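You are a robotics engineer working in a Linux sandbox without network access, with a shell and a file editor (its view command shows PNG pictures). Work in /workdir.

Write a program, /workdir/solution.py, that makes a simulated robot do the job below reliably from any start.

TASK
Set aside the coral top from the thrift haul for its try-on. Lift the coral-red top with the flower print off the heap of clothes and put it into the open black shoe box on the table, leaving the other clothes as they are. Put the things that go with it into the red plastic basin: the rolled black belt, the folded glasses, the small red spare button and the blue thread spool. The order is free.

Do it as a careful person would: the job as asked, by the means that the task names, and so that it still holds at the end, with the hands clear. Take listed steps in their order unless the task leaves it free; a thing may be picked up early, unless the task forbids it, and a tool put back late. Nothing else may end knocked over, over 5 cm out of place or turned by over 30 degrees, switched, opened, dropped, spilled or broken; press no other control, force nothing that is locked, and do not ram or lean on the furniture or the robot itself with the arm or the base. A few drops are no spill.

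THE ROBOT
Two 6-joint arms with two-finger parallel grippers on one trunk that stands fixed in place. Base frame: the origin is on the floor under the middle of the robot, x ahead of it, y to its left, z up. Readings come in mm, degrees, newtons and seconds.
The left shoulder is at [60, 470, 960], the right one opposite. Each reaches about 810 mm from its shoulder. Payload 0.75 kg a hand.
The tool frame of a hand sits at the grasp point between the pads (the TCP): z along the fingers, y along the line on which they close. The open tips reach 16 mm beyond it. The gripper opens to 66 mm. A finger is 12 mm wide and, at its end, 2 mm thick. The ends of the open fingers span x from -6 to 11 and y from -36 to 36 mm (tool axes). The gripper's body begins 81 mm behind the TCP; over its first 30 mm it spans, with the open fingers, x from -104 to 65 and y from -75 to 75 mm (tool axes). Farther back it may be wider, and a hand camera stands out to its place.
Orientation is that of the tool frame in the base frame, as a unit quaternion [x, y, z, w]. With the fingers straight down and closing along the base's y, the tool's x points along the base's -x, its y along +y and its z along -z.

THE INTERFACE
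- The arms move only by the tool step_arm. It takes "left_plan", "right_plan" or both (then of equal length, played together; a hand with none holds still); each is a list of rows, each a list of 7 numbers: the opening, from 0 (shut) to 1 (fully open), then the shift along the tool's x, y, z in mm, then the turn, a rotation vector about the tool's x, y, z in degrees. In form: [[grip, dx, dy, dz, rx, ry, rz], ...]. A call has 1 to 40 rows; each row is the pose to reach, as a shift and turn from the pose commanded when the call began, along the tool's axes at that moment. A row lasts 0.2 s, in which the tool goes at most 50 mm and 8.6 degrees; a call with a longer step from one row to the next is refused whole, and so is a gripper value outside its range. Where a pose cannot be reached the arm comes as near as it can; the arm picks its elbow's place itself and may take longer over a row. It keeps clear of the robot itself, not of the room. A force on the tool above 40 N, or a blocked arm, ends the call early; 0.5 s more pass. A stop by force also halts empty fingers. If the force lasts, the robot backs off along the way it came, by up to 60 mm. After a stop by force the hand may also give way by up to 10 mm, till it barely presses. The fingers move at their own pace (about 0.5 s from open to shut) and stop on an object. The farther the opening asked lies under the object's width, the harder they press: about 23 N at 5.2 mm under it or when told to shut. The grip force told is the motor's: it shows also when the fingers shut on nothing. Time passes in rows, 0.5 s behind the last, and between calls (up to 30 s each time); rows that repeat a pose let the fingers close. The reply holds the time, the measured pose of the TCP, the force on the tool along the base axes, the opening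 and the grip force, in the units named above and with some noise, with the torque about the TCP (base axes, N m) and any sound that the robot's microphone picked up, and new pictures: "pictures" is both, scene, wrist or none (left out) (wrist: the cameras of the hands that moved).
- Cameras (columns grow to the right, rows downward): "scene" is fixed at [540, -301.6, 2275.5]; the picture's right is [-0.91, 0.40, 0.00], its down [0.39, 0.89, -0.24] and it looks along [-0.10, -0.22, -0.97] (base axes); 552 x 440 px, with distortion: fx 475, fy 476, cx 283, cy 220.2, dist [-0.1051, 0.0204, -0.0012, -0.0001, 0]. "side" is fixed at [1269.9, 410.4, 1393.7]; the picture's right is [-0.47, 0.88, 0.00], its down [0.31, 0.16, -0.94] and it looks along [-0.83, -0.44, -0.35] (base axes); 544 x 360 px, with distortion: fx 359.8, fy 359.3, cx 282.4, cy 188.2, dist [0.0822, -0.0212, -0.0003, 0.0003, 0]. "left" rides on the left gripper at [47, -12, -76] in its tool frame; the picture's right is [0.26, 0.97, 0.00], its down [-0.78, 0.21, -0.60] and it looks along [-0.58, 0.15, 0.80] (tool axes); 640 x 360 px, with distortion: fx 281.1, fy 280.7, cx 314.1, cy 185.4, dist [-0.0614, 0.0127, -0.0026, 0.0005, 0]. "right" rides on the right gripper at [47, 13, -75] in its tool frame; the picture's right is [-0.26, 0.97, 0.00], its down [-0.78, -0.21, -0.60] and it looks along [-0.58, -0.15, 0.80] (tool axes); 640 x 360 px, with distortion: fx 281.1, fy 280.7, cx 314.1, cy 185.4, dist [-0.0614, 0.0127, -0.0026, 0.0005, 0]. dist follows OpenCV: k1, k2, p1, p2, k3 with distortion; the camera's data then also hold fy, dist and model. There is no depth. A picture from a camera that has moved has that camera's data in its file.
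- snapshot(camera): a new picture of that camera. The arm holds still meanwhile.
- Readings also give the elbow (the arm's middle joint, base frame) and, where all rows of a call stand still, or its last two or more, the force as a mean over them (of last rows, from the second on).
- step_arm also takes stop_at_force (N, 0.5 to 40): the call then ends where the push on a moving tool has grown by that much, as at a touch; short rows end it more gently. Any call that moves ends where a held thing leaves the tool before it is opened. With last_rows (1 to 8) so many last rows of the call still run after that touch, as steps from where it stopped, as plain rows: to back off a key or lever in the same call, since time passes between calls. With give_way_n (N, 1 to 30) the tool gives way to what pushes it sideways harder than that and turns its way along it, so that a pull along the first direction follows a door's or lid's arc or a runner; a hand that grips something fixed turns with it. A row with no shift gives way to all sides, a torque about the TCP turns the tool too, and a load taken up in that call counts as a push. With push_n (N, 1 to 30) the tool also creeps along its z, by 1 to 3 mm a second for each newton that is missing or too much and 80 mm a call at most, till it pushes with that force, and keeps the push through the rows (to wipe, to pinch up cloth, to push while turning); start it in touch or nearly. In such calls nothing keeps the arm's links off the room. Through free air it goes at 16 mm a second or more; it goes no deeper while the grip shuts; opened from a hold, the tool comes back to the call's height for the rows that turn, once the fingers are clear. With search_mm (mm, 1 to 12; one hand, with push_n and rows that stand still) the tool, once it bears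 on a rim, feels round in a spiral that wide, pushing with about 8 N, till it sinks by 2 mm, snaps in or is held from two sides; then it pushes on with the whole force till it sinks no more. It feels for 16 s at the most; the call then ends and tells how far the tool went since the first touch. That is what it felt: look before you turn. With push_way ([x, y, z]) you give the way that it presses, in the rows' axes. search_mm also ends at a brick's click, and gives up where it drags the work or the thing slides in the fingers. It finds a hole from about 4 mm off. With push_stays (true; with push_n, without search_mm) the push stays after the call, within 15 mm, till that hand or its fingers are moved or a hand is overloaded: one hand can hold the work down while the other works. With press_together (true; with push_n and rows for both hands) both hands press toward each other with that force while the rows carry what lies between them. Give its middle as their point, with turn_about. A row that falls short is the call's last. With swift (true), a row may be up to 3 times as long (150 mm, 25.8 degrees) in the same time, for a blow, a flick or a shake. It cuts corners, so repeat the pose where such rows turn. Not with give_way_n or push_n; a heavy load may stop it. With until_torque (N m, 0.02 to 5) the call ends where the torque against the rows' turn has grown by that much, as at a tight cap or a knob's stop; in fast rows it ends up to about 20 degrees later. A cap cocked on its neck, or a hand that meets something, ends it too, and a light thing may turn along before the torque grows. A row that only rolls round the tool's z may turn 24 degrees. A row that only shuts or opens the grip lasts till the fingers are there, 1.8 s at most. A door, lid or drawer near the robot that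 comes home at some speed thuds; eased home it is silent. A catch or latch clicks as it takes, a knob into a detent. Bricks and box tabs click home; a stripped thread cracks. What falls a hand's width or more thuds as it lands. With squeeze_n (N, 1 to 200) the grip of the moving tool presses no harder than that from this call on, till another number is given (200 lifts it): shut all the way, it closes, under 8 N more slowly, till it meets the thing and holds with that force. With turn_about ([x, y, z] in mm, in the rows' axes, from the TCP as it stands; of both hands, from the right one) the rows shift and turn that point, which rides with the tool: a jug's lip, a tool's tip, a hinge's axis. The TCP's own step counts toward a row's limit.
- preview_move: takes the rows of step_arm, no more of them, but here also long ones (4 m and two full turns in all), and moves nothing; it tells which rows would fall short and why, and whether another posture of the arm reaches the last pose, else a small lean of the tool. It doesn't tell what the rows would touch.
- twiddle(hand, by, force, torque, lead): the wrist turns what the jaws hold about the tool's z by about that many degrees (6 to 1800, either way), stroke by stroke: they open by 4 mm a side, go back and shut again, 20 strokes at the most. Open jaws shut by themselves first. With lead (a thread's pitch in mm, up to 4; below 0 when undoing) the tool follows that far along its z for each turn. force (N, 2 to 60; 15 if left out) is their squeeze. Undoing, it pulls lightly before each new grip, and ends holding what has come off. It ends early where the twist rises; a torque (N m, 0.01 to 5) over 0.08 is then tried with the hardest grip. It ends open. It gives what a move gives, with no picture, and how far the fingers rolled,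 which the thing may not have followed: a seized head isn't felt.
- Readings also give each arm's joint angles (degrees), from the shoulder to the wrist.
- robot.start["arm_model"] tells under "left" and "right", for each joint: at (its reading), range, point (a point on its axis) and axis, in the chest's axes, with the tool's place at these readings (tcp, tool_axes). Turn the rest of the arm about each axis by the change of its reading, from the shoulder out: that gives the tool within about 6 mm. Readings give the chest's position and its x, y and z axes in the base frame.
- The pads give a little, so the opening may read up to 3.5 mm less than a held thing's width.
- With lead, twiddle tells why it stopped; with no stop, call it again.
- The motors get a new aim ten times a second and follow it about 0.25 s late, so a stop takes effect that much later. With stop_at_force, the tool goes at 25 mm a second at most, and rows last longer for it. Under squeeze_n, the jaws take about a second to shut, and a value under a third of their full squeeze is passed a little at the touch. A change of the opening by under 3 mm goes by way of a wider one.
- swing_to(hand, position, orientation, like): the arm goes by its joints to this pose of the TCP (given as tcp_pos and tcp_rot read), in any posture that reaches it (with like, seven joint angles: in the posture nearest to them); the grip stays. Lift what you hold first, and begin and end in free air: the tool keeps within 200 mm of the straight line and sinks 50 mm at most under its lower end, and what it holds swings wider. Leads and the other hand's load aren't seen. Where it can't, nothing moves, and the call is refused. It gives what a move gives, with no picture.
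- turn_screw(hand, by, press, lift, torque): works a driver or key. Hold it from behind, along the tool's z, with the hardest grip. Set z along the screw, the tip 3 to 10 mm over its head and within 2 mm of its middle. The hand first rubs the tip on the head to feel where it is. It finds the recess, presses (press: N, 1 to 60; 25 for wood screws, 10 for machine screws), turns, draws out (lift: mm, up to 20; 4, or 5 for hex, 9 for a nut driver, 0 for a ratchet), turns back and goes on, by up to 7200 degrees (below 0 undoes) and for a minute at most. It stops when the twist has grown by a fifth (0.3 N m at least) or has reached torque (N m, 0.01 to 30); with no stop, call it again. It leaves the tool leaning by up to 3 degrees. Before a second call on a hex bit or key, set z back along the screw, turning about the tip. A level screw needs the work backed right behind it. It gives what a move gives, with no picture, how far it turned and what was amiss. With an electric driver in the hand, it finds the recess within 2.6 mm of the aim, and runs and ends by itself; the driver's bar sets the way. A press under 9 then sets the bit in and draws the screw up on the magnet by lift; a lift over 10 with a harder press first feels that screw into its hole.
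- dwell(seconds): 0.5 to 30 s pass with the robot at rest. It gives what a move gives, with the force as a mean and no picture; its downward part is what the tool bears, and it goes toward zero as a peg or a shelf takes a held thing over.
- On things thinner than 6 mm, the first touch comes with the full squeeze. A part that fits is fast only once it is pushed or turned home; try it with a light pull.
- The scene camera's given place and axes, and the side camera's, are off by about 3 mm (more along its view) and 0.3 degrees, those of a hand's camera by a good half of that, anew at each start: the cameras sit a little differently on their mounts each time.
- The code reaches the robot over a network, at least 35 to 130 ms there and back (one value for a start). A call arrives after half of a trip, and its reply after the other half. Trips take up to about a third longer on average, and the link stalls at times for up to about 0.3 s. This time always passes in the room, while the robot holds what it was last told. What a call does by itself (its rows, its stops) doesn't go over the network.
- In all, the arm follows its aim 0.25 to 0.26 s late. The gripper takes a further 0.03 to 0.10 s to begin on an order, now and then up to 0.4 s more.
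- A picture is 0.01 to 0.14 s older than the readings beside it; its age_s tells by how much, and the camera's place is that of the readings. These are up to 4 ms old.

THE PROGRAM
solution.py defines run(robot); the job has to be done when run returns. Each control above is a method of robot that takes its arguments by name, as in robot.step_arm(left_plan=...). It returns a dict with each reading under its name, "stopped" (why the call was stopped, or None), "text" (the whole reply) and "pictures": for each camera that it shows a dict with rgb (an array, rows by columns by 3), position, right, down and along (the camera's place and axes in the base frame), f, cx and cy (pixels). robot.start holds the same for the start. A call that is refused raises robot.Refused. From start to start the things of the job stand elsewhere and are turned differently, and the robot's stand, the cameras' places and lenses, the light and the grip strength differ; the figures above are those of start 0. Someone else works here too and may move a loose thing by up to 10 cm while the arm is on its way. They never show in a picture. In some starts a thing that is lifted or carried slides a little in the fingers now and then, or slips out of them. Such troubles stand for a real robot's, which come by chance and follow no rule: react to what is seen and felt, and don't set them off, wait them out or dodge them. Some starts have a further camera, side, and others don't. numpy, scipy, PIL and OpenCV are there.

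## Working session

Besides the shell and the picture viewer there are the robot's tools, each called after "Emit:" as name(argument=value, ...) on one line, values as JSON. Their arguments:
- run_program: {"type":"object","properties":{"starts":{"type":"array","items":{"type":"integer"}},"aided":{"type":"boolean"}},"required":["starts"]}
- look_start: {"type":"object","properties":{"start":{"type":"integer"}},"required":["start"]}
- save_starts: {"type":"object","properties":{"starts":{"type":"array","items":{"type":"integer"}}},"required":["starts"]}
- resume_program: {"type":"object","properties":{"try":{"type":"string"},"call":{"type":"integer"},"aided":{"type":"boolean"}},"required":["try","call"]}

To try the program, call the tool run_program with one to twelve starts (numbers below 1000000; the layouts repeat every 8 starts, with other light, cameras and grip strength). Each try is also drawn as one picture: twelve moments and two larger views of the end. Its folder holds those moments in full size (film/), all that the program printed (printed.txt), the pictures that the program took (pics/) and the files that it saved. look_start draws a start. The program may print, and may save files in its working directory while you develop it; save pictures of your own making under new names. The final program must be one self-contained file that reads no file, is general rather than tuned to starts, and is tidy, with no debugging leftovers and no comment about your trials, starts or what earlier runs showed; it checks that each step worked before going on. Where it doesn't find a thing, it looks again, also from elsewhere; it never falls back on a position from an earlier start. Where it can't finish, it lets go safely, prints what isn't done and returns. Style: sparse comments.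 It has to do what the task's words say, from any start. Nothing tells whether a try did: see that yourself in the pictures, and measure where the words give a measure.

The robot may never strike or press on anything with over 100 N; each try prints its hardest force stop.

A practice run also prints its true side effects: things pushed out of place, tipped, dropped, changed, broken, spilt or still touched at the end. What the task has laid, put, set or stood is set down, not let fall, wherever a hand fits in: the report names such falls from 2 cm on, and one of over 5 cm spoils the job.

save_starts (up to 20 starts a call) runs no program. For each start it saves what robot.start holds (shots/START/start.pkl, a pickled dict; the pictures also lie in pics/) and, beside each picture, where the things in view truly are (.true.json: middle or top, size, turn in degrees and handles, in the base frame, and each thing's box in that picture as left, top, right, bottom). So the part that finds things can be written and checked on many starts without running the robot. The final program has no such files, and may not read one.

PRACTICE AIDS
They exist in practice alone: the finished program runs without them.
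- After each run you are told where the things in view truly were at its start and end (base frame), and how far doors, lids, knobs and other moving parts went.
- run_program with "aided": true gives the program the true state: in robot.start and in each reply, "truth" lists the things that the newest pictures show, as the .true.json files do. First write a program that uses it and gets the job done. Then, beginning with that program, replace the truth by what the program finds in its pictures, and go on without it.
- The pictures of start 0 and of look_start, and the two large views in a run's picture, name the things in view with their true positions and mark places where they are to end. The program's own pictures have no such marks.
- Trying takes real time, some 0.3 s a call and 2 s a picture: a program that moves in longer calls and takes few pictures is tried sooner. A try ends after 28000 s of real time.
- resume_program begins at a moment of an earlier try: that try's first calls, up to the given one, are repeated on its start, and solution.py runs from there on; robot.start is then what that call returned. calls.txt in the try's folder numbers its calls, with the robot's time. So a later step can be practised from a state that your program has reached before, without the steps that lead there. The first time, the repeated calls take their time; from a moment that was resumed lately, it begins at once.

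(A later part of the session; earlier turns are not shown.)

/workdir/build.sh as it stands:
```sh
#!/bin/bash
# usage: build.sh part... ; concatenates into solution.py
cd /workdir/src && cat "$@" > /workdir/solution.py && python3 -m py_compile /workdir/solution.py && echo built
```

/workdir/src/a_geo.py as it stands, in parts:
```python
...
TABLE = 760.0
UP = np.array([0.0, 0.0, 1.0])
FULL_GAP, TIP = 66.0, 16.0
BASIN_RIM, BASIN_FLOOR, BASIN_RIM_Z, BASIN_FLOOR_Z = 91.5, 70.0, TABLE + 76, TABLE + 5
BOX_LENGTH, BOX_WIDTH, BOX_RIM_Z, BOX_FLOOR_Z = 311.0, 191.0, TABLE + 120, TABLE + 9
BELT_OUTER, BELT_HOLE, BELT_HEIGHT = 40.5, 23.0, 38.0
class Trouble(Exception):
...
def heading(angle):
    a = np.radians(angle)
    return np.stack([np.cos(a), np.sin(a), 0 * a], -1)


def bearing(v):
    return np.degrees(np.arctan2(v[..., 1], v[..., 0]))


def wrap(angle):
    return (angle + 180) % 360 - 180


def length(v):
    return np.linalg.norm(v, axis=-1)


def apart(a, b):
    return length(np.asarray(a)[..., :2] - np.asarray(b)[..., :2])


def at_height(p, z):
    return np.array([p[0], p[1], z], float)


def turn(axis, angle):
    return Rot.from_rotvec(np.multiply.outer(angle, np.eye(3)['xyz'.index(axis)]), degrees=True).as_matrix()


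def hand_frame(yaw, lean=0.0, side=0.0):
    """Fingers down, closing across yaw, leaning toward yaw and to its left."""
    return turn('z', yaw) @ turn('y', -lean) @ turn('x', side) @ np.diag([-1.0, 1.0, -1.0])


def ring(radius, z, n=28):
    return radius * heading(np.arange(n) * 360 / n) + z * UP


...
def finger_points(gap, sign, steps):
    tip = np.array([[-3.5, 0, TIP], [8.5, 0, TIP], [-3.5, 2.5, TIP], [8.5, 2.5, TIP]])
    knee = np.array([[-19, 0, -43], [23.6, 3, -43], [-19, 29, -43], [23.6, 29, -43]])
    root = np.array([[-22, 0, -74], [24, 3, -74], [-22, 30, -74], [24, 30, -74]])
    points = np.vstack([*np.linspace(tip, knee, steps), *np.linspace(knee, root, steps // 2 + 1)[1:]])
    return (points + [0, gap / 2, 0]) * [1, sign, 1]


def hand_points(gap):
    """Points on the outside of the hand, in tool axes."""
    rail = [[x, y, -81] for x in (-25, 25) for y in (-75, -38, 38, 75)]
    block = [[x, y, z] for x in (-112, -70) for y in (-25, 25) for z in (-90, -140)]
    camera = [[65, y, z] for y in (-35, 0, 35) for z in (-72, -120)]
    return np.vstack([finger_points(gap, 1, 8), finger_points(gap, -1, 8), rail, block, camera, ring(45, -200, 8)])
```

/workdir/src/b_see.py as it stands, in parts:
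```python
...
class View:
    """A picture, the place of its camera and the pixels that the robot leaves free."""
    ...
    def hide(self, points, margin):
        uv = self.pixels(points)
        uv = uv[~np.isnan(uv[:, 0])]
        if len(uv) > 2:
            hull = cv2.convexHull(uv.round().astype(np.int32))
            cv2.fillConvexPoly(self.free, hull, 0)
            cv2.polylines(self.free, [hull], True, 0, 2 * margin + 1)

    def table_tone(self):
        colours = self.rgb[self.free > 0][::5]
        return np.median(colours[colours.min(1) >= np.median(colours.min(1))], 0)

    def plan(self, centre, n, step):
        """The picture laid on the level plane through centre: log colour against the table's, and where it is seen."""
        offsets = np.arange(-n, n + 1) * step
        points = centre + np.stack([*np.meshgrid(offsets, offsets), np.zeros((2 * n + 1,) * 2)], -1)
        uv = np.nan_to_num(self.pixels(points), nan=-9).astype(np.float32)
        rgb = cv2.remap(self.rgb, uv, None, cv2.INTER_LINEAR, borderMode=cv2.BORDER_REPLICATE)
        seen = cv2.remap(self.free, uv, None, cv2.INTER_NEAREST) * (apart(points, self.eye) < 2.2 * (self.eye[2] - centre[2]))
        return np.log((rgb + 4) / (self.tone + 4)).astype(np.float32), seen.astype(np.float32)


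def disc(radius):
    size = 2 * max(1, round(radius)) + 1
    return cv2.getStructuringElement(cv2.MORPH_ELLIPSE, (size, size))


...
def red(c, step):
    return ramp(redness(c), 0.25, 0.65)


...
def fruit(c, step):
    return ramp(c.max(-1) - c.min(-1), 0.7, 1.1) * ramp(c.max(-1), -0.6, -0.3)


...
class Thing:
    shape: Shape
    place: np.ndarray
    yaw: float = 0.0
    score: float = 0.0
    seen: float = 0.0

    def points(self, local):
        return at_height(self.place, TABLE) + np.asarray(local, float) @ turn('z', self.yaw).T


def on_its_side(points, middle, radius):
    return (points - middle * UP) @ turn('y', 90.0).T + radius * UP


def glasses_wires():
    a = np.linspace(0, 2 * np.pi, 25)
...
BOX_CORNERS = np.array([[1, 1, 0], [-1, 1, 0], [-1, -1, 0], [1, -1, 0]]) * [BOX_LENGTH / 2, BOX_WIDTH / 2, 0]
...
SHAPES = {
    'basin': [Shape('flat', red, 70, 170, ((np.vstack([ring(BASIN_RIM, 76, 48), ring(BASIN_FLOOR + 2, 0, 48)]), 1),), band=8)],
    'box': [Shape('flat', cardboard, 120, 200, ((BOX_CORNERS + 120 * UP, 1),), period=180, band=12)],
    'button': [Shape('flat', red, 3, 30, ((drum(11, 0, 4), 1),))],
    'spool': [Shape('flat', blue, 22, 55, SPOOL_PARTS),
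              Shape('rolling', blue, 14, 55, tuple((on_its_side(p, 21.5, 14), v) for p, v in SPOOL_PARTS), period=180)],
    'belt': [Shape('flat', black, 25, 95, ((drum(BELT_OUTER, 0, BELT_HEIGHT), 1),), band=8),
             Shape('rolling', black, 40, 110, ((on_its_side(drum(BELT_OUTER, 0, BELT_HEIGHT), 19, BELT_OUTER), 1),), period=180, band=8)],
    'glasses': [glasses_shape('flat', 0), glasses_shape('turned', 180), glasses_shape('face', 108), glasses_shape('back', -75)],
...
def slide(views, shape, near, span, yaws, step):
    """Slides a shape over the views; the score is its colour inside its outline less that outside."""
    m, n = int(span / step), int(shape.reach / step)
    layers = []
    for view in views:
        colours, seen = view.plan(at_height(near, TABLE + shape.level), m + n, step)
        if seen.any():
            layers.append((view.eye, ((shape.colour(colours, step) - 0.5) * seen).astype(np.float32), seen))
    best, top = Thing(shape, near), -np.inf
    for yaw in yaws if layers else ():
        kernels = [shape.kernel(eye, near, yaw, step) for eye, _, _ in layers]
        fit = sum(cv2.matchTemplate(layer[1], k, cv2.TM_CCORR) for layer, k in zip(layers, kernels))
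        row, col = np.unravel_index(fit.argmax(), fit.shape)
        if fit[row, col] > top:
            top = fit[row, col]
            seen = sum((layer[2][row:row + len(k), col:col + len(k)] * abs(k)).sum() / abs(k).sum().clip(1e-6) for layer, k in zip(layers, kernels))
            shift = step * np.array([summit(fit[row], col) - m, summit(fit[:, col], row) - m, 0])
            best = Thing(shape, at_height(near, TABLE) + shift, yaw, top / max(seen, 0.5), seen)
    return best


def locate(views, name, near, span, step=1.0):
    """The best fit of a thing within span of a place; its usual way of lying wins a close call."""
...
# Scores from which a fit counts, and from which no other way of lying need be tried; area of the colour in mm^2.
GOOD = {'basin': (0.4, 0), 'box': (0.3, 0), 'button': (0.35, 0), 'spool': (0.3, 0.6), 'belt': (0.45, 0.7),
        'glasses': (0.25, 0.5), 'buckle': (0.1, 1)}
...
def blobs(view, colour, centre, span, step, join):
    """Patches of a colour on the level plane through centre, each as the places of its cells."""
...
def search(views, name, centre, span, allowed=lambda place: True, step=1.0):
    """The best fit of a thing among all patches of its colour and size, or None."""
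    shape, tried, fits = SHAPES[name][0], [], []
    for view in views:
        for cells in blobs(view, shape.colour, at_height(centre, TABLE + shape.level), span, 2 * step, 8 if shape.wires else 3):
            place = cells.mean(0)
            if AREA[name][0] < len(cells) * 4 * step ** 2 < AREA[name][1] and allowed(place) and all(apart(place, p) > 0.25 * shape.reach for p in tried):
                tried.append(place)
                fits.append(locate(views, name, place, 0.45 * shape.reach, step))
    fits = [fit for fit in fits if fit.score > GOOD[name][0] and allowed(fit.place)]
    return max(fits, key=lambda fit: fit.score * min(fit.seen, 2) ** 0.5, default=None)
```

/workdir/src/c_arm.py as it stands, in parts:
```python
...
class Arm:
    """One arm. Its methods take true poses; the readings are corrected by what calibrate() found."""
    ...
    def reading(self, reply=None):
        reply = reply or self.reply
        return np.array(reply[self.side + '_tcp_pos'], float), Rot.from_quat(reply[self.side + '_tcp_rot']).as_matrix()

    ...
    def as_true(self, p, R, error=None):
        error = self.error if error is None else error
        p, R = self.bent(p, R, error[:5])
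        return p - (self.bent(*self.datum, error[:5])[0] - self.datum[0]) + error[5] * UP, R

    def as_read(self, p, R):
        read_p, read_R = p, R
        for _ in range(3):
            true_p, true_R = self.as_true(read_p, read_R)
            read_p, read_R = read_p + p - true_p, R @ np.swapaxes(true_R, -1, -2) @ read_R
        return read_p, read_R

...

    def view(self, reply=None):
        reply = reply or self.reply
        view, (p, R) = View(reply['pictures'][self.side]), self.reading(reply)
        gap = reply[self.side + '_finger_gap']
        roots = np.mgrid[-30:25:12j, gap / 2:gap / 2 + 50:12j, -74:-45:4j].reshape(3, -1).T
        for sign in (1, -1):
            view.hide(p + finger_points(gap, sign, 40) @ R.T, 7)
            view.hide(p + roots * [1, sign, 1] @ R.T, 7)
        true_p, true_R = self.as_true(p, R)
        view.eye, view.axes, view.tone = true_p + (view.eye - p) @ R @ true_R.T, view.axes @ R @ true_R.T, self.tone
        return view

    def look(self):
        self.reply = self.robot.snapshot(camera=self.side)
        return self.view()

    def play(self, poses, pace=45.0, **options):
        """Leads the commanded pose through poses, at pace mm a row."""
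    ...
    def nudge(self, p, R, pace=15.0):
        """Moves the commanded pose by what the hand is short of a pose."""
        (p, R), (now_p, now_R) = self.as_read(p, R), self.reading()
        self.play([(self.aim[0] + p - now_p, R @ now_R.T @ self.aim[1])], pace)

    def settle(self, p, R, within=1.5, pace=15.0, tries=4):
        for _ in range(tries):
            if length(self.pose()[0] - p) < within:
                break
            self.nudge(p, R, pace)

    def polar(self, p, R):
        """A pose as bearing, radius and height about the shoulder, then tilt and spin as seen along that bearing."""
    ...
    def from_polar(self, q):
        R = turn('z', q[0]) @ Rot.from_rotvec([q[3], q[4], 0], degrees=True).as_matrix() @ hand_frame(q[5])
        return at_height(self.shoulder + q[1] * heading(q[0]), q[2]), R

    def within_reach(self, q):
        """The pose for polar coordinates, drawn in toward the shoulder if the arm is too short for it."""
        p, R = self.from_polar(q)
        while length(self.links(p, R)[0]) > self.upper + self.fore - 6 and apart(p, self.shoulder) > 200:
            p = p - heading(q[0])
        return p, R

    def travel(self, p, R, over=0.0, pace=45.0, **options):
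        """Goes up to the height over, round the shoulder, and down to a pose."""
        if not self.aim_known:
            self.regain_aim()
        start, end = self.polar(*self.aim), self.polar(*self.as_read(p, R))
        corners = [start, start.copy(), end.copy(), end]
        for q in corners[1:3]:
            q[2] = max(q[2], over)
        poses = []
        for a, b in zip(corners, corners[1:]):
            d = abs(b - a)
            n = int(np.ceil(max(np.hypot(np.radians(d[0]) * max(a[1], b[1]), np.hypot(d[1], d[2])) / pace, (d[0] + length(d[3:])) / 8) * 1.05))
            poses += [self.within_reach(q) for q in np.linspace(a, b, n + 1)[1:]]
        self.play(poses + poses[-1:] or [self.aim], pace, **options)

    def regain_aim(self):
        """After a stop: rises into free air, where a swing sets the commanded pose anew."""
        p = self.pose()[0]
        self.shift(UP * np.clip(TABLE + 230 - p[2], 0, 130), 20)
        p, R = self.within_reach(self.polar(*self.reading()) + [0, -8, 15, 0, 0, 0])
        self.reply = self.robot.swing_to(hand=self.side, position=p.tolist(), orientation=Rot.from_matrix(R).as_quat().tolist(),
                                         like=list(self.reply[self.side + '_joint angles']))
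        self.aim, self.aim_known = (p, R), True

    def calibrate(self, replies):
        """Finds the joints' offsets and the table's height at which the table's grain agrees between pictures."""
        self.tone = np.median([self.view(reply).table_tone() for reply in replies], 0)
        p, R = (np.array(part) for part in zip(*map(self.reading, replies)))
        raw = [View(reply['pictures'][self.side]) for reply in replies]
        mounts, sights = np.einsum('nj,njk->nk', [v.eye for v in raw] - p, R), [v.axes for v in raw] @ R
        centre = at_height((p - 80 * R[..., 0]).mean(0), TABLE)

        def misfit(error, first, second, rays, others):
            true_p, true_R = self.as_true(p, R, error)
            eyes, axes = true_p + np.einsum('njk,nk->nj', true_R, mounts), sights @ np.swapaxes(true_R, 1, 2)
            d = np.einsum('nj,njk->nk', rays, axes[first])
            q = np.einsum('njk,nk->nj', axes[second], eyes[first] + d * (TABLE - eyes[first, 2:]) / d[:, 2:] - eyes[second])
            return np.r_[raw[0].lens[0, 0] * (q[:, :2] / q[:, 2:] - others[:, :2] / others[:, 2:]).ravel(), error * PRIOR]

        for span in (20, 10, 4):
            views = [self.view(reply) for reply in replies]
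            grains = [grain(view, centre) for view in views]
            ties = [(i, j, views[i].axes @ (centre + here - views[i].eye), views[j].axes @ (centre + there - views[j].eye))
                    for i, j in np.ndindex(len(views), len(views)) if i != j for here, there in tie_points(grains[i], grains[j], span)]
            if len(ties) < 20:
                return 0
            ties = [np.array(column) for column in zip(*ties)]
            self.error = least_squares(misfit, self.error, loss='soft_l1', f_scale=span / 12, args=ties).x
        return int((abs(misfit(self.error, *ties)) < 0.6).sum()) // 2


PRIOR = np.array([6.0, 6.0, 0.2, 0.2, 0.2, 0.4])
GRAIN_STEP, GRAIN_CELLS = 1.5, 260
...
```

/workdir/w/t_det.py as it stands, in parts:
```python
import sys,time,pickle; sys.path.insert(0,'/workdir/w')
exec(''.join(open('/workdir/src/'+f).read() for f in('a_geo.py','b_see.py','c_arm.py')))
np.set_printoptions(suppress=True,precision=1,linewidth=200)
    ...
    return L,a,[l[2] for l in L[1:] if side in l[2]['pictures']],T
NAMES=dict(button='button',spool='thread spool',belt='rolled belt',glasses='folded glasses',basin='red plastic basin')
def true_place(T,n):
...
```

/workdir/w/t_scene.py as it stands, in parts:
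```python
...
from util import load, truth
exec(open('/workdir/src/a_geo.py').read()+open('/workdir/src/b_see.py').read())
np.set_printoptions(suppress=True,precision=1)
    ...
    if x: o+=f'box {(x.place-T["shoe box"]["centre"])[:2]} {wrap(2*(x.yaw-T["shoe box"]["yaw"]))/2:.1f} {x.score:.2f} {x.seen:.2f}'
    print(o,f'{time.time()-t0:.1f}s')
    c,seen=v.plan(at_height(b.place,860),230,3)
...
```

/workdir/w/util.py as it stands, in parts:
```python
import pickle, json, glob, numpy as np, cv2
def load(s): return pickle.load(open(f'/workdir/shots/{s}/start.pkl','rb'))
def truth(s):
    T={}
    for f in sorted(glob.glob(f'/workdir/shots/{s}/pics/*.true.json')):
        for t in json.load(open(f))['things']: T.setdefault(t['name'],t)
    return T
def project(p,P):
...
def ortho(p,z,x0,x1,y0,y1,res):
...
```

View /workdir/w/a.png

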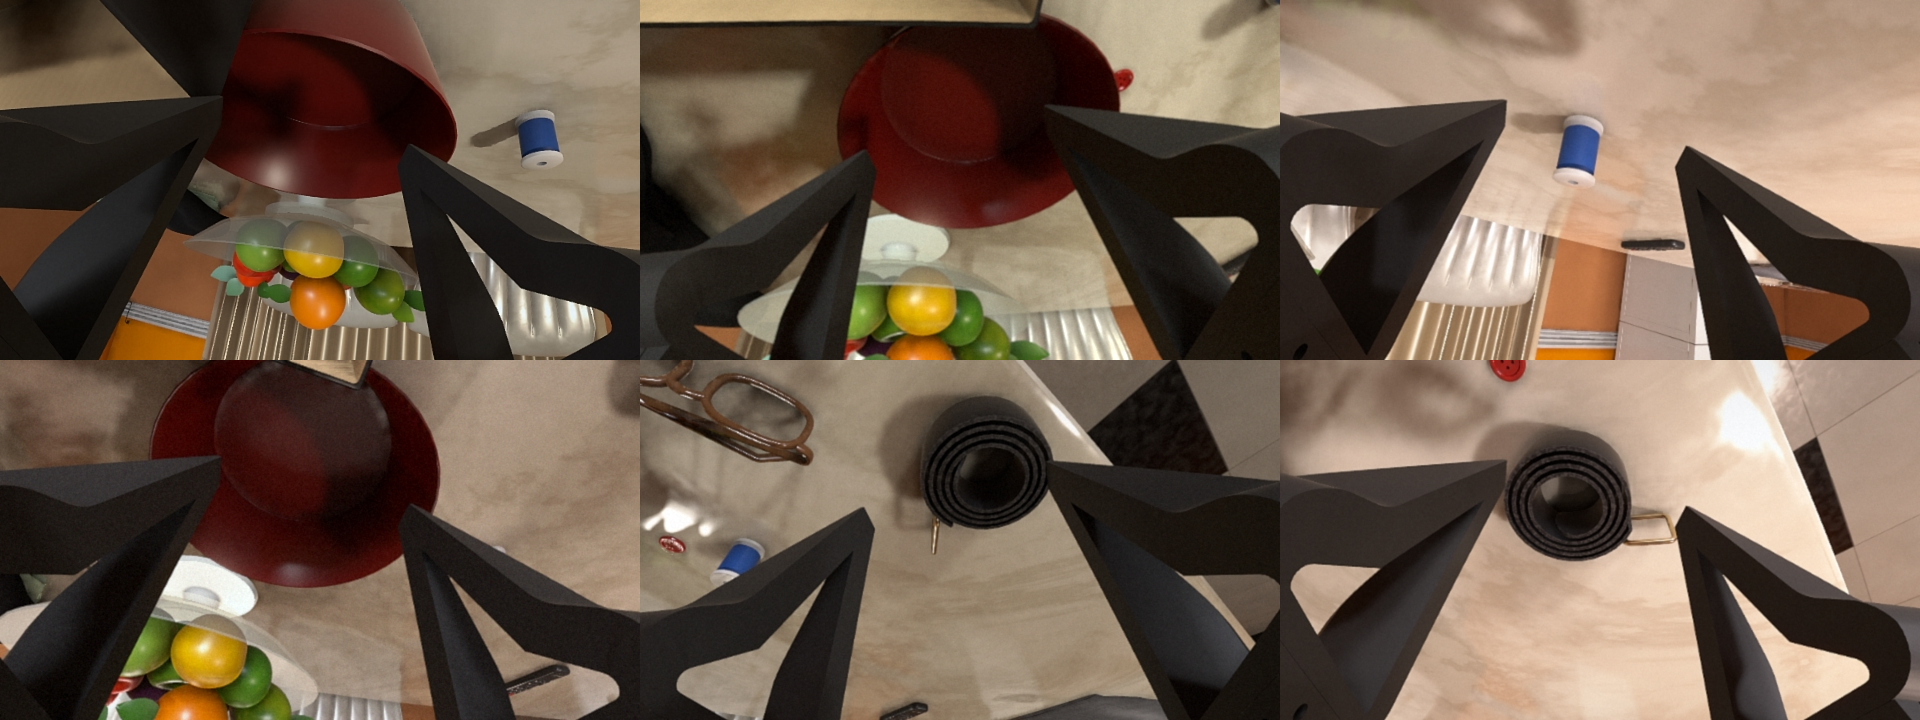

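```bash
cd /workdir && python3 - <<'EOF'
s=open('/workdir/src/c_arm.py').read()
s=s.replace("PRIOR = np.array([6.0, 6.0, 0.2, 0.2, 0.2, 0.4])","PRIOR = np.array([0.6, 0.6, 0.02, 0.02, 0.02, 0.04])")
s=s.replace(".ravel(), error * PRIOR]",".ravel(), np.tile(error * PRIOR, 100)]")
s=s.replace("return int((abs(misfit(self.error, *ties)) < 0.6).sum()) // 2","return int((abs(misfit(self.error, *ties)[:2 * len(ties[0])]) < 0.6).sum()) // 2")
a=s.index("    def travel(self"); b=s.index("    def regain_aim")
s=s[:a]+'''    def leg(self, a, b, pace=45.0):
        d = abs(b - a)
        n = int(np.ceil(1.05 * max(np.hypot(np.radians(d[0]) * max(a[1], b[1]), np.hypot(d[1], d[2])) / pace, (d[0] + length(d[3:])) / 8)))
        return [self.within_reach(q) for q in np.linspace(a, b, n + 1)[1:]]

    def travel(self, p, R, over=0.0, pace=45.0, **options):
        """Goes up to the height over, round the shoulder, and down to a pose."""
        if not self.aim_known:
            self.regain_aim()
        start, end = self.polar(*self.aim), self.polar(*self.as_read(p, R))
        corners = [start, start.copy(), end.copy(), end]
        for q in corners[1:3]:
            q[2] = max(q[2], over)
        poses = []
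        for a, b in zip(corners, corners[1:]):
            leg = self.leg(a, b, pace)
            poses += leg + leg[-1:]
        self.play(poses or [self.aim], pace, **options)

'''+s[b:]
s=s.replace('''    def view(self, reply=None):
        reply = reply or self.reply''','''    def view(self, reply=None, load=None):
        reply = reply or self.reply''')
s=s.replace('''        true_p, true_R = self.as_true(p, R)
        view.eye''','''        if load is not None:
            view.hide(p + load @ R.T, 12)
        true_p, true_R = self.as_true(p, R)
        view.eye''')
s=s.replace('''    def look(self):
        self.reply = self.robot.snapshot(camera=self.side)
        return self.view()
''','''    def look(self, load=None):
        self.reply = self.robot.snapshot(camera=self.side)
        return self.view(load=load)

    def hide_from(self, view, reply):
        p, R = self.reading(reply)
        joints = self.shoulder, np.array(reply[self.side + '_elbow']), p - self.hand * R[:, 2]
        ball = np.vstack([ring(55, 0, 8), 55 * UP, -55 * UP])
        for a, b in zip(joints, joints[1:]):
            view.hide(np.vstack([a + ball, b + ball]), 2)
        view.hide(p + hand_points(FULL_GAP) @ R.T, 3)
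''')
open('/workdir/src/c_arm.py','w').write(s)

s=open('/workdir/src/b_see.py').read()
s=s.replace("< 2.2 * (self.eye[2] - centre[2])","< 3 * (self.eye[2] - centre[2])")
s=s.replace("((shape.colour(colours, step) - 0.5) * seen)","((shape.colour(colours, step) - (0 if shape.wires else 0.5)) * seen)")
s=s.replace("'basin': (0.4, 0), 'box': (0.3, 0)","'basin': (0.3, 0), 'box': (0.25, 0)")
s=s.replace("period=180, band=12)","period=180, band=8)")
s=s.replace("fits.append(locate(views, name, place, 0.45 * shape.reach, step))","fits.append(locate(views, name, place, 0.6 * shape.reach, step))")
s=s.replace('''    seen: float = 0.0

    def points(self, local):
        return at_height(self.place, TABLE) + np.asarray(local, float) @ turn('z', self.yaw).T
''','''    seen: float = 0.0
    tail: tuple = ()

    def points(self, local):
        return self.place + np.asarray(local, float) @ turn('z', self.yaw).T

    def body(self):
        """Points on the thing, in its own axes."""
        lines = [np.linspace(a, b, int(length(b - a) / 6) + 2)[1:] for w in self.shape.wires + self.tail for a, b in zip(w, w[1:])]
        return np.vstack([points for points, _ in self.shape.parts] + [line - 2 * UP for line in lines])
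''')
s=s.replace("best, top = Thing(shape, near), -np.inf","best, top = Thing(shape, at_height(near, TABLE)), -np.inf")
open('/workdir/src/b_see.py','w').write(s)

s=open('/workdir/src/a_geo.py').read()
a=s.index("def hand_points")
s=s[:a]+'''def slab(x0, x1, y0, y1, z):
    return np.array([[x, y, z] for x in np.linspace(x0, x1, int((x1 - x0) / 16) + 2) for y in np.linspace(y0, y1, int((y1 - y0) / 16) + 2)])


HAND_BODY = np.vstack([slab(-25, 25, -75, 75, -81), slab(-112, -40, -25, 25, -90), slab(-112, -112, -25, 25, -140),
                       slab(25, 65, -35, 35, -72), slab(65, 65, -35, 35, -120), ring(45, -200, 12)])


def hand_points(gap):
    """Points on the outside of the hand, in tool axes."""
    return np.vstack([finger_points(gap, 1, 9), finger_points(gap, -1, 9), HAND_BODY])


def carried(p, R, points):
    return p[..., None, :] + points @ np.swapaxes(R, -1, -2)

'''
open('/workdir/src/a_geo.py','w').write(s)
EOF
cat > src/d_plan.py <<'EOF'

# ---------------------------------------------------------------- planning

class Ground:
    """A map of how high things stand on the table."""
    STEP, CELLS = 2.0, 480

    def __init__(self, centre):
        self.origin = centre[:2] - self.STEP * self.CELLS
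        self.maps = {0: np.full((2 * self.CELLS,) * 2, TABLE, np.float32)}

    def mask(self, points):
        cells = np.round(16 * (points[:, :2] - self.origin) / self.STEP).astype(np.int32)
        return cv2.fillConvexPoly(np.zeros(self.maps[0].shape, np.uint8), cv2.convexHull(cells), 1, shift=4) > 0

    def add(self, points, hole=None):
        mask = self.mask(points) if hole is None else self.mask(points) & ~self.mask(hole)
        self.maps[0][mask] = np.maximum(self.maps[0][mask], points[:, 2].max())

    def add_thing(self, name, thing):
        for line in thing.tail:
            self.add(thing.points(line + 2 * UP))
        hole = thing.points(ring(BELT_HOLE + 1, 0)) if name == 'belt' and thing.shape.pose == 'flat' else None
        self.add(thing.points(replace(thing, tail=()).body()), hole)

    def add_basin(self, place):
        x, y = (self.origin[i] + self.STEP * np.arange(2 * self.CELLS) - place[i] for i in (0, 1))
        r = np.hypot(x, y[:, None])
        inside = r < BASIN_RIM + 2
        self.maps[0][inside] = np.interp(r[inside], [BASIN_FLOOR, BASIN_RIM - 2], [BASIN_FLOOR_Z, BASIN_RIM_Z])

    def rise(self, points, margin):
        """How far each set of points must go up to clear everything by margin sideways."""
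        if margin not in self.maps:
            self.maps[margin] = cv2.dilate(self.maps[0], disc(margin / self.STEP))
        cells = np.clip(np.round((points[..., :2] - self.origin) / self.STEP), 0, 2 * self.CELLS - 1).astype(int)
        return (self.maps[margin][cells[..., 1], cells[..., 0]] - points[..., 2]).max(-1)


@dataclass
class Grips:
    """Poses of the hand in a thing's own axes, and what speaks against each."""
    p: np.ndarray
    R: np.ndarray
    cost: np.ndarray
    width: float

    def __getitem__(self, i):
        return Grips(self.p[i], self.R[i], self.cost[i], self.width)

    def on(self, place, yaw):
        spin = turn('z', yaw)
        return place + (spin @ self.p[..., None])[..., 0], spin @ self.R

    @property
    def opening(self):
        return min(self.width + 18, FULL_GAP)


def grips_for(name, thing):
    pose, around, sides = thing.shape.pose, np.arange(0, 360, 15), [0]
    if name == 'button':
        spots, width = [([0, 0, 0], yaw) for yaw in around], 20
    elif name == 'spool' and pose == 'flat':
        spots, width = [([0, 0, 33], yaw) for yaw in around], 28
    elif name == 'spool':
        spots, width, sides = [([0, 0, 14], yaw) for yaw in (0, 180)], 28, [0, -12, 12, -24, 24]
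    elif name == 'belt' and pose == 'flat':
        spots, width = [(30.5 * heading(a) + 26 * UP, a + flip) for a in around[3:-2] for flip in (90, -90)], 20
    elif name == 'belt':
        spots, width, sides = [([0, 0, 70], yaw) for yaw in (90, -90)], 38, [0, -10, 10]
    else:
        waist = thing.body()[abs(thing.body()[:, 0]) < 10]
        front, back = waist[waist[:, 1].argmin()], waist[waist[:, 1].argmax()]
        middle = [0, (front[1] + back[1]) / 2, np.clip(min(front[2], back[2]) + 6, 12, 24)]
        spots, width, sides = [(middle, yaw) for yaw in (0, 180)], back[1] - front[1] + 4, [0, -6, 6, -12, 12, -18, 18, -26, 26]
    rows = [(*point, yaw, lean, side) for point, yaw in spots for lean in range(-25, 51, 5) for side in sides]
    *point, yaw, lean, side = np.array(rows, float).T
    R = hand_frame(yaw, lean, side)
    pad = np.tile([2.5, 0, TIP - 10], (len(R), 1))
    if name == 'button':
        pad[:, 0], pad[:, 2] = 2.5 + np.clip(0.3 * lean, -4.5, 4.5), TIP
    grips = Grips(np.transpose(point) - np.einsum('njk,nk->nj', R, pad), R, 0.15 * abs(lean) + 0.3 * abs(side), width)
    lowest = carried(grips.p, R, hand_points(grips.opening))[..., 2].min(-1)
    grips.p[:, 2] += -lowest if name == 'button' else np.maximum(3 - lowest, 0)
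    return grips


def strain(arm, p, R, climb):
    """What speaks against poses that are entered from climb above: infinite where the arm can't take them."""
    slack = np.minimum(arm.slack(p, R), arm.slack(p + climb * UP, R))
    return np.where(slack > 0, 0.4 * np.maximum(12 - slack, 0), np.inf)


def pick_costs(arm, ground, thing, grips):
    p, R = grips.on(thing.place, thing.yaw)
    hand = carried(p, R, hand_points(grips.opening))
    touches = sum(weight * (ground.rise(hand, margin) > 0.5) for margin, weight in ((2, 1000), (6, 12), (10, 6), (18, 3)))
    return grips.cost + strain(arm, p, R, 70) + touches + 1.5 * (1 + (R[..., 0] * heading(bearing(p - arm.shoulder))).sum(-1))


def spots_in_basin(name, thing, basin, contents, outward):
    """Places and turns for a thing in the basin. The belt goes to one side, the spool into its hole, the rest beside it."""
    turns, belt = np.arange(0, 360, 10), contents.get('belt')
    if name == 'button':
        rows = [(*36 * heading(outward + 90)[:2], yaw, 0) for yaw in turns]
    elif name == 'belt' and thing.shape.pose == 'flat':
        hand = np.sign(thing.tail[0][0, 1])
        rows = [(*-26 * heading(outward + a)[:2], outward + a + 62 * s, 0.1 * abs(abs(wrap(a)) - 90) + 2 * (s == hand)) for a in turns for s in (1, -1)]
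    elif name == 'spool' and thing.shape.pose == 'flat' and belt and belt.shape.pose == 'flat':
        rows = [(*(belt.place - basin)[:2], yaw, 0) for yaw in turns]
    else:
        rows = [(x, y, yaw, 0) for x in range(-48, 49, 4) for y in range(-48, 49, 4) for yaw in turns if np.hypot(x, y) < 50]
    rows = np.array(rows, float)
    return at_height(basin, BASIN_FLOOR_Z) + rows[:, :3] * [1, 1, 0], rows[:, 2], rows[:, 3]


def best_release(arm, ground, thing, grips, spots):
    """The grip and the spot that go best together: their cost, the grip's index, and the thing as it is let go."""
    places, yaws, costs = spots
    rests = np.maximum(ground.rise(carried(places, turn('z', yaws), thing.body()), 2), 0)
    order = np.argsort(rests + costs)
    keep = np.concatenate([order[yaws[order] == yaw][:12] for yaw in np.unique(yaws)])
    g, s = (a.ravel() for a in np.meshgrid(np.arange(len(grips.p)), keep))
    p, R = grips[g].on(places[s], yaws[s])
    total = grips.cost[g] + costs[s] + strain(arm, p, R, 75)
    few = np.argsort(total + rests[s])[:2500]
    g, s, p, R, total = g[few], s[few], p[few], R[few], total[few]
    hand = carried(p, R, hand_points(grips.width + 6))
    rise = np.maximum(rests[s], ground.rise(hand, 2))
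    total = total + rise + np.maximum(rise - rests[s] - 14, 0) + 0.15 * np.maximum(ground.rise(hand, 8) - rise, 0)
    i = total.argmin()
    return total[i], g[i], replace(thing, place=places[s[i]] + rise[i] * UP, yaw=yaws[s[i]])

EOF
cat > src/e_job.py <<'EOF'

# ---------------------------------------------------------------- the job

SMALL = ('button', 'belt', 'spool', 'glasses')
SQUEEZE = {'button': 200, 'belt': 200, 'spool': 200, 'glasses': 12}
SAG = 32.0


class Job:
    def __init__(self, robot):
        self.robot = robot
        self.arms = [Arm(robot, side) for side in ('left', 'right')]
        self.arm = self.arms[0]
        self.scene_shift = np.zeros(3)
        self.basin = self.box = self.top = None
        self.fruit = []
        self.lying, self.contents = {}, {}
        self.load = None

    # -- finding things

    def scene(self):
        reply = self.robot.snapshot(camera='scene')
        view = View(reply['pictures']['scene'])
        for arm in self.arms:
            arm.hide_from(view, reply)
        view.tone, view.eye = view.table_tone(), view.eye + self.scene_shift
        return view

    def read_scene(self):
        view, middle = self.scene(), np.array([500.0, 0, 0])
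        self.basin = self.basin or search([view], 'basin', middle, 1300, step=1.5)
        self.top = find_top(view, middle, 1400, self.basin) or self.top
        if self.basin:
            self.box = search([view], 'box', self.basin.place, 800, step=1.5) or self.box
            self.fruit = find_fruit(view, self.basin.place, self.top)
        return view

    def get_bearings(self):
        """Finds basin, box and top from above, with the arms swung aside if they hide one, and chooses the arm."""
        for swing in (0, 50, -30):
            for arm in self.arms if swing else ():
                arm.travel(*arm.from_polar([swing * np.sign(arm.shoulder[1]), 300, 1100, 0, 0, 0]))
            self.read_scene()
            if self.basin and self.box and self.top:
                break
        if not self.basin:
            raise Trouble('the basin is nowhere to be seen')
        self.arm = min(self.arms, key=lambda arm: apart(arm.shoulder, self.basin.place))
        self.outward = bearing(self.basin.place - self.arm.shoulder)
        heap = self.top.mean(0) if self.top is not None else self.arm.shoulder * [1, 0, 1]
        self.way = np.sign(wrap(self.outward - bearing(heap - self.arm.shoulder)))

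    def sweep(self, stations):
        replies = []
        for angle, radius, height, lean, spin in stations:
            self.arm.travel(*self.arm.from_polar([self.outward + self.way * angle, radius, TABLE + height, 0, -lean, self.way * spin]), pictures='wrist')
            replies.append(self.arm.reply)
        return replies

    def survey(self):
        """Looks over the free table, which also tells how the arm's readings are off."""
        replies = self.sweep([(0, 330, 270, 0, 0), (15, 330, 270, 0, 0), (30, 330, 270, 0, 0), (45, 330, 270, 0, 0)])
        scene = self.read_scene()
        replies += self.sweep([(38, 440, 210, -15, 25), (30, 400, 200, 20, 0), (25, 540, 200, 12, -20), (15, 470, 210, -15, -25), (0, 480, 240, 0, 0)])
        ties = self.arm.calibrate(replies)
        dbg('cal', ties, self.arm.error)
        views = [self.arm.view(reply) for reply in replies]
        seen, near = locate([scene], 'basin', self.basin.place, 20, 1.5), locate(views, 'basin', self.basin.place, 30)
        dbg('basin', seen.place, seen.score, near.place, near.score, near.seen)
        if near.score > GOOD['basin'][0]:
            self.scene_shift, self.basin = near.place - seen.place, near
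            if self.box:
                self.box = replace(self.box, place=self.box.place + self.scene_shift)
        for name in SMALL:
            self.lying[name] = self.spot(views, name)

    def in_the_open(self, place):
        taken = [apart(place, self.basin.place) < BASIN_FLOOR + 8] + [apart(place, cells).min() < 45 for cells in self.fruit]
        if self.top is not None:
            taken.append(apart(place, self.top.mean(0)) < 280)
        if self.box:
            taken.append((abs((place - self.box.place) @ turn('z', self.box.yaw))[:2] < BOX_CORNERS[0, :2]).all())
        return not any(taken) and 180 < apart(place, self.arm.shoulder) < 800

    def spot(self, views, name):
        centre = self.arm.shoulder + 450 * heading(self.outward + 25 * self.way)
        thing = search(views, name, centre, 520, self.in_the_open)
        dbg('spot', name, thing and (thing.place, thing.yaw, thing.shape.pose, thing.score, thing.seen))
        return thing

    def hunt(self, name):
        """Looks for a thing over the whole table within reach, and last from above."""
        for stations in ([(a, 330, 270, 0, 0) for a in (0, 15, 30, 45)],
                         [(a, 480, 250, 0, 0) for a in (60, 45, 30, 15, 0, -15)],
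                         [(a, 260, 230, -15, 0) for a in (-15, 10, 35, 60, 80)]):
            self.move(*self.arm.from_polar([self.outward + self.way * stations[0][0], stations[0][1], TABLE + stations[0][2], 0, 0, 0]))
            thing = self.spot([self.arm.view(reply) for reply in self.sweep(stations)], name)
            if thing:
                return thing
        return self.spot([self.scene()], name)

    def views_of(self, place, height, backs):
        """Pictures of a place from an upright hand, from so far back toward the shoulder."""
        views = []
        for back, aside in backs:
            radius = np.clip(apart(place, self.arm.shoulder) - back, 220, 555)
            p, R = self.arm.from_polar([bearing(place - self.arm.shoulder) + np.degrees(aside / radius), radius, TABLE + height, 0, 0, 0])
            self.move(p + UP * max(self.ground().rise(carried(p, R, self.outline()), 18) + SAG, 0), R, pictures='wrist')
            views.append(self.arm.view(load=self.load))
        return views

    def inspect(self, name):
        """A close look at a thing, wherever it has got to."""
        thing = self.lying.get(name)
        for _ in range(4):
            thing = thing or self.hunt(name)
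            if not thing:
                break
            views = self.views_of(thing.place, 145, [(85, 20), (25, -20)])
            for other, known in self.lying.items():
                if known and other != name:
                    self.lying[other] = self.follow(views, other, known)
            fit = locate(views, name, thing.place, 125)
            dbg('inspect', name, fit.place, fit.yaw, fit.shape.pose, fit.score, fit.seen)
            if fit.score < GOOD[name][0] or fit.seen < 0.5 or not self.in_the_open(fit.place):
                thing = None
            elif apart(fit.place, thing.place) > 25:
                thing = fit
            else:
                self.lying[name] = with_buckle(views, fit) if name == 'belt' else fit
                return self.lying[name], views
        self.lying[name] = None
        raise Trouble(f'the {name} is nowhere to be seen')

    def follow(self, views, name, known):
        """Where a thing that lies in the way is now, as far as the views tell."""
        still = slide(views, known.shape, known.place, 10, [known.yaw], 1.0)
        if still.seen < 0.8 or still.score > GOOD[name][0] * 0.8:
            return known
        fit = locate(views, name, known.place, 110)
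        return fit if fit.score > GOOD[name][0] and self.in_the_open(fit.place) else known

    def follow_basin(self):
        """Tells whether the basin has been moved, and if so finds it anew."""
        views = [self.scene(), self.arm.look(self.load)]
        still = slide(views, self.basin.shape, self.basin.place, 5, [0], 1.0)
        dbg('basin still', still.place - self.basin.place, still.score, still.seen)
        if still.score > GOOD['basin'][0] and apart(still.place, self.basin.place) < 5:
            return False
        fit = locate(views, 'basin', self.basin.place, 130, 1.5)
        near = fit.place if fit.score > GOOD['basin'][0] else self.basin.place
        fit = locate(self.views_of(near, 230, [(190, 60), (190, -60)]) + [self.scene()], 'basin', near, 130)
        dbg('basin anew', fit.place - self.basin.place, fit.score, fit.seen)
        if fit.score < GOOD['basin'][0]:
            raise Trouble('the basin is no longer to be seen')
        shift = fit.place - self.basin.place
        if length(shift) > 4:
            self.contents = {name: replace(thing, place=thing.place + shift) for name, thing in self.contents.items()}
            self.basin = fit
        return True

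    # -- moving among things

    def ground(self, without=None):
        ground = Ground(self.arm.shoulder)
        ground.add_basin(self.basin.place)
        if self.box:
            ground.add(self.box.points(BOX_CORNERS + 4 * np.sign(BOX_CORNERS) + (BOX_RIM_Z - TABLE + 2) * UP))
        if self.top is not None:
            ground.add(at_height(self.top.mean(0), 0) + ring(230, TABLE + 125))
        for cells in self.fruit:
            ground.add(cells + 50 * UP)
            ground.add(at_height(cells.mean(0), 0) + ring(160, TABLE + 130))
        for name, thing in [*self.lying.items(), *self.contents.items()]:
            if thing and name != without:
                ground.add_thing(name, thing)
        return ground

    def outline(self):
        points = hand_points(self.arm.opening if self.load is None else self.arm.gap)
        return points if self.load is None else np.vstack([points, self.load])

    def move(self, p, R, drop=0.0, pace=45.0, **options):
        """Travels to a pose no higher than it takes to clear everything, and comes down on it by at least drop."""
        arm = self.arm
        if not arm.aim_known:
            arm.regain_aim()
        start, end = arm.polar(*arm.pose()), arm.polar(p, R)
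        start[2] = end[2] = TABLE + 140
        level = [np.array(part) for part in zip(arm.from_polar(start), *arm.leg(start, end, 15))]
        over = start[2] + self.ground().rise(carried(*level, self.outline()), 18).max() + SAG + 6
        arm.travel(p, R, max(over, p[2] + drop), pace, **options)

    def lower(self, p, R, step=16.0):
        """Goes straight down to a pose in short steps. Returns how far above it the hand was held up."""
        arm = self.arm
        height = arm.pose()[0][2] - p[2]
        for left in np.linspace(height, 0, int(max(height, 0) / step) + 2)[1:]:
            arm.nudge(p + left * UP, R, 8)
            if arm.pose()[0][2] - p[2] - left > 6:
                return arm.pose()[0][2] - p[2]
        arm.settle(p, R, 2, 8, 1)
        return 0.0

    def lift(self, height):
        """Goes straight up until the hand has risen by height."""
        arm = self.arm
        p, R = arm.pose()
        for part in (0.25, 0.5, 1):
            arm.nudge(*arm.within_reach(arm.polar(p + part * height * UP, R)), 12)

    # -- the small things

    def choose(self, name, thing):
        ground, grips = self.ground(without=name), grips_for(name, thing)
        grips.cost = pick_costs(self.arm, ground, thing, grips)
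        order = np.argsort(grips.cost)
        order = order[grips.cost[order] < 1000]
        if not len(order):
            raise Trouble(f'the hand has no way to the {name}')
        leans = grips.R[order, 2, 0].round(2)
        grips = grips[np.concatenate([order[leans == lean][:1 if name == 'button' else 24] for lean in np.unique(leans)])]
        cost, i, release = best_release(self.arm, ground, thing, grips, spots_in_basin(name, thing, self.basin.place, self.contents, self.outward))
        dbg('choose', name, 'pick', grips.cost[i], self.arm.polar(*grips[i].on(thing.place, thing.yaw)), 'total', cost, 'release', release.place - self.basin.place, self.arm.polar(*grips[i].on(release.place, release.yaw)))
        if not np.isfinite(cost):
            raise Trouble(f'the arm cannot bring the {name} to the basin')
        return grips[[i]]

    def pick(self, name):
        arm = self.arm
        thing, views = self.inspect(name)
        grip = self.choose(name, thing)
        p, R = grip[0].on(thing.place, thing.yaw)
        hover = thing.body()[:, 2].max() + TABLE + TIP + 22 - p[2]
        arm.opening = grip.opening
        self.move(p + hover * UP, R, drop=40)
        arm.settle(p + hover * UP, R)
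        last = arm.look()
        check = slide([last], thing.shape, thing.place, 24, [thing.yaw], 1.0)
        dbg('check', check.place - thing.place, check.score, check.seen)
        if check.seen > 0.3 and (check.score < 0.5 * GOOD[name][0] or apart(check.place, thing.place) > 12):
            raise Trouble(f'the {name} has moved')
        thing = replace(thing, place=slide(views + [last], thing.shape, thing.place, 6, [thing.yaw], 1.0).place)
        p, R = grip[0].on(thing.place, thing.yaw)
        if name == 'button':
            if self.lower(p + 8 * UP, R) or self.touch_table(p, R):
                raise Trouble('the fingers met something beside the button')
        elif self.lower(p, R) > 8:
            raise Trouble(f'the fingers came down on the {name}')
        dbg('at grip', arm.pose()[0] - p)
        held_p, held_R = arm.pose()
        arm.grip(0, squeeze_n=SQUEEZE[name])
        self.check_hold(name, grip)
        self.lying[name], self.load = None, (thing.points(thing.body()) - p) @ R
        grip.p[0, 2] += 0 if name == 'button' else held_p[2] - p[2]
        self.lift(45)
        self.check_hold(name, grip)
        return thing, grip

    def touch_table(self, p, R):
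        """Lowers the fingertips until the table holds them up. Tells whether something else did so sooner."""
        arm = self.arm
        for _ in range(5):
            before = arm.pose()[0]
            arm.nudge(at_height(p, before[2] - 5), R, 5)
            if before[2] - arm.pose()[0][2] < 2:
                break
        dbg('touch', arm.pose()[0] - p)
        return arm.pose()[0][2] > p[2] + 7

    def check_hold(self, name, grip):
        if not grip.width - 10 < self.arm.gap < grip.width + 10:
            raise Trouble(f'the {name} is not in the fingers')

    def set_down(self, name, thing, grip):
        arm = self.arm
        for attempt in range(3):
            _, _, release = best_release(arm, self.ground(), thing, grip, spots_in_basin(name, thing, self.basin.place, self.contents, self.outward))
            p, R = grip[0].on(release.place, release.yaw)
            above = p + (BASIN_RIM_Z + SAG + 8 - release.place[2]) * UP
            self.move(above, R, pace=30)
            self.check_hold(name, grip)
            if attempt == 2 or not self.follow_basin():
                break
        mouth = p + max(BASIN_FLOOR_Z + 58 - release.place[2], 10) * UP
        arm.travel(mouth, R, pace=15)
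        arm.settle(mouth, R)
        self.check_hold(name, grip)
        short = self.lower(p, R, 12)
        dbg('release', arm.pose()[0] - p, short, release.place)
        if short:
            arm.shift(6 * UP)
        arm.grip(arm.gap + 9)
        self.load = None
        self.contents[name] = replace(release, place=at_height(release.place + arm.pose()[0] - p, BASIN_FLOOR_Z + short))
        self.lift(70)

    def recover(self):
        """Lets go of what is low over the table, and rises."""
        arm = self.arm
        if self.load is None or arm.gap < 6:
            self.load = None
            if arm.opening < arm.gap + 3:
                arm.grip(arm.gap + 12)
        if not arm.aim_known:
            arm.regain_aim()
        self.lift(max(TABLE + 130 - arm.pose()[0][2], 10))

    def stow(self, name):
        for _ in range(6):
            try:
                self.arm.opening = FULL_GAP
                self.set_down(name, *self.pick(name))
                return
            except Trouble as trouble:
                print(f'{name}: {trouble}')
                dbg(f'{name}: {trouble}')
                self.recover()


def with_buckle(views, belt):
    if belt.shape.pose != 'flat':
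        return belt
    fits = [slide(views, shape, belt.place, 3, np.arange(0, 360, 3), 1.0) for shape in SHAPES['buckle']]
    dbg('buckle', [(f.yaw, f.score, f.seen) for f in fits])
    best = max(fits, key=lambda fit: fit.score * fit.seen * (1.3 if fit.shape.pose == 'flat' else 1))
    return replace(belt, yaw=best.yaw, tail=best.shape.wires)


def find_top(view, centre, span, basin):
    """The corners of the largest coral patch that is not the basin."""
    patches = [cells for cells in blobs(view, coral, at_height(centre, TABLE + 100), span, 3.0, 24)
               if len(cells) * 9 > 15000 and not (basin and apart(cells.mean(0), basin.place) < BASIN_RIM)]
    if patches:
        corners = cv2.boxPoints(cv2.minAreaRect(max(patches, key=len)[:, :2].astype(np.float32)))
        return np.c_[corners, np.full(4, TABLE + 100)]


def find_fruit(view, basin, top):
    """Heaps of brightly coloured things near the basin, which stand higher than it."""
    patches = blobs(view, lambda c, step: cv2.morphologyEx(fruit(c, step) * (1 - red(c, step)), cv2.MORPH_OPEN, disc(9 / step)), at_height(basin, TABLE + 165), 450, 3.0, 40)
    return [cells for cells in patches if len(cells) * 9 > 3000 and (top is None or apart(cells.mean(0), top.mean(0)) > 300)]


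def run(robot):
    job = Job(robot)
    job.get_bearings()
    job.survey()
    for name in SMALL:
        job.stow(name)
    job.arm.opening = FULL_GAP
    job.views_of(job.basin.place, 200, [(60, 0)])
EOF
sed -i 's/self.top = find_top(view, middle, 1400, self.basin) or self.top/top = find_top(view, middle, 1400, self.basin)\n        self.top = self.top if top is None else top/; s/if self.basin and self.box and self.top:/if self.basin and self.box and self.top is not None:/' src/e_job.py
./build.sh a_geo.py b_see.py c_arm.py d_plan.py e_job.py dbg.py
cat > w/t_plan.py <<'EOF'
import sys,time; sys.path.insert(0,'/workdir/w')
from util import load, truth
exec(''.join(open('/workdir/src/'+f).read() for f in('a_geo.py','b_see.py','c_arm.py','d_plan.py','e_job.py')))
np.set_printoptions(suppress=True,precision=0,linewidth=200)
def dbg(*a):
    if a[0]=='choose': print(*[round(float(x),1) if isinstance(x,float) else x for x in a[1:]])
class Rb:
    def snapshot(s,camera): return s.start
NAMES=dict(button='button',spool='thread spool',belt='rolled belt',glasses='folded glasses')
ims=[]
for s in map(int,sys.argv[1:]):
    rb=Rb(); rb.start=load(s); T=truth(s); j=Job(rb); j.get_bearings(); print('start',s,j.arm.side,j.way,[(c.mean(0)-j.basin.place,len(c)*9) for c in j.fruit]); t0=time.time()
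    for n,k in NAMES.items():
        t=T[k]; c=np.array(t['centre'])-(20*heading(t['yaw']) if n=='belt' else 0)
        j.lying[n]=Thing(SHAPES[n][0],at_height(c,TABLE),t['yaw'],tail=SHAPES['buckle'][0].wires if n=='belt' else ())
    for n in SMALL:
        th=j.lying[n]
        try: g=j.choose(n,th)
        except Trouble as e: print(e); continue
        j.lying[n]=None
        _,_,rel=best_release(j.arm,j.ground(),th,g,spots_in_basin(n,th,j.basin.place,j.contents,j.outward)); j.contents[n]=replace(rel,place=at_height(rel.place,BASIN_FLOOR_Z))
    print(f'{time.time()-t0:.1f}s')
    G=j.ground(); c=((j.basin.place[:2]-G.origin)/2).astype(int); ims.append(cv2.resize(np.clip((G.maps[0][c[1]-80:c[1]+80,c[0]-80:c[0]+80]-760)*2,0,255).astype(np.uint8),None,fx=2,fy=2))
cv2.imwrite('/workdir/w/a.png',np.hstack(ims))
EOF
python3 w/t_plan.py 0 1 2 3 6
```

```text
built
start 0 right 1.0 [(array([ 121., -176.,  165.]), 9711)]
button pick 12.6 [-17. 626. 778. -27. -13. -64.] total 56.9 release [17. 32. 32.] [-25. 579. 811. -30.  -3. -85.]
belt pick 4.0 [ 10. 530. 792.   7.   7. 132.] total 5.0 release [-16. -20.   5.] [-29. 594. 797.  -6.  -8. -38.]
spool pick 2.9 [-10. 625. 799.  -0. -15.  -2.] total 13.4 release [-16. -20.  15.] [-31. 575. 814. -14.  -5. -69.]
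glasses pick 5.1 [ -6. 484. 786.  -2. -13.  57.] total 27.9 release [ 4. 16. 27.] [-27. 576. 812. -12.  -4.  -4.]
1.5s
start 1 left 1.0 [(array([231., -42., 165.]), 8532)]
button pick 0.1 [ 25. 412. 776.   0.  -0.  20.] total 0.2 release [ 0. 36.  5.] [  4. 566. 781.   0.  -0.  71.]
belt pick 2.0 [ 33. 503. 792.  -5.  -1. -79.] total 2.0 release [ -0. -26.   5.] [  0. 573. 797.  -1.  -5. -13.]
spool pick 5.5 [ 22. 671. 799.  -5. -35.  -8.] total 15.3 release [ -0. -26.  12.] [ -3. 565. 811. -35.  -2. -87.]
glasses pick 3.6 [ 15. 354. 785. -12.   3. -15.] total 32.4 release [-4. 36. 33.] [  4. 564. 818. -12.   1.  -4.]
1.2s
start 2 left 1.0 [(array([239., -33., 165.]), 14328)]
button pick 0.0 [ 16. 505. 776.   0.  -0.  -5.] total 0.0 release [ 3. 36.  5.] [ -0. 521. 781.   0.  -0.  80.]
belt pick 0.8 [ 38. 443. 792.  -1.  -5. -13.] total 0.8 release [ -2. -26.   5.] [ -4. 535. 797.  -2.  -4. -28.]
spool pick 0.0 [ 14. 551. 799.   0.  -0.   7.] total 8.7 release [ -2. -26.  13.] [ -7. 518. 812.   0.  -0. 147.]
glasses pick 7.4 [  8. 295. 786. -13.  -3.  -8.] total 33.4 release [16. 32. 30.] [ -1. 536. 816. -13.  -1. -20.]
1.2s
start 3 left 1.0 [(array([186., 136., 165.]), 12357)]
button pick 3.4 [ 14. 496. 778. -13. -16. -39.] total 14.4 release [-9. 35. 14.] [ 18. 643. 791.   9. -18.  27.]
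belt pick 3.4 [ 37. 430. 792. -11. -17. -34.] total 5.8 release [-11.  24.   5.] [ 15. 614. 797. -15. -13. -48.]
spool pick 4.2 [ 32. 652. 799.   0. -25.   1.] total 15.8 release [-11.  24.  16.] [ 17. 636. 815. -11. -22. -27.]
glasses pick 8.1 [ 24. 349. 787. -20.  12. -92.] total 43.1 release [ -4. -16.  38.] [ 14. 633. 825. -13. -19.  -6.]
1.6s
start 6 left 1.0 [(array([240., -41., 165.]), 9495)]
button pick 3.6 [ 14. 540. 778. -15.  -1. -85.] total 3.6 release [-1. 36.  5.] [  5. 567. 783.  14.  -6.  65.]
belt pick 0.8 [ 37. 562. 792.  -2.  -5. -20.] total 0.8 release [  1. -26.   5.] [  2. 574. 797.  -1.  -5. -13.]
spool pick 1.5 [ 27. 602. 799.  -1. -10.  -4.] total 11.5 release [  1. -26.  14.] [ -1. 566. 813. -10.  -1. -84.]
glasses pick 5.5 [ 15. 347. 788. -17.   5. -17.] total 36.6 release [-8. 36. 35.] [  5. 561. 823. -18.  -1.   5.]
1.1s
```

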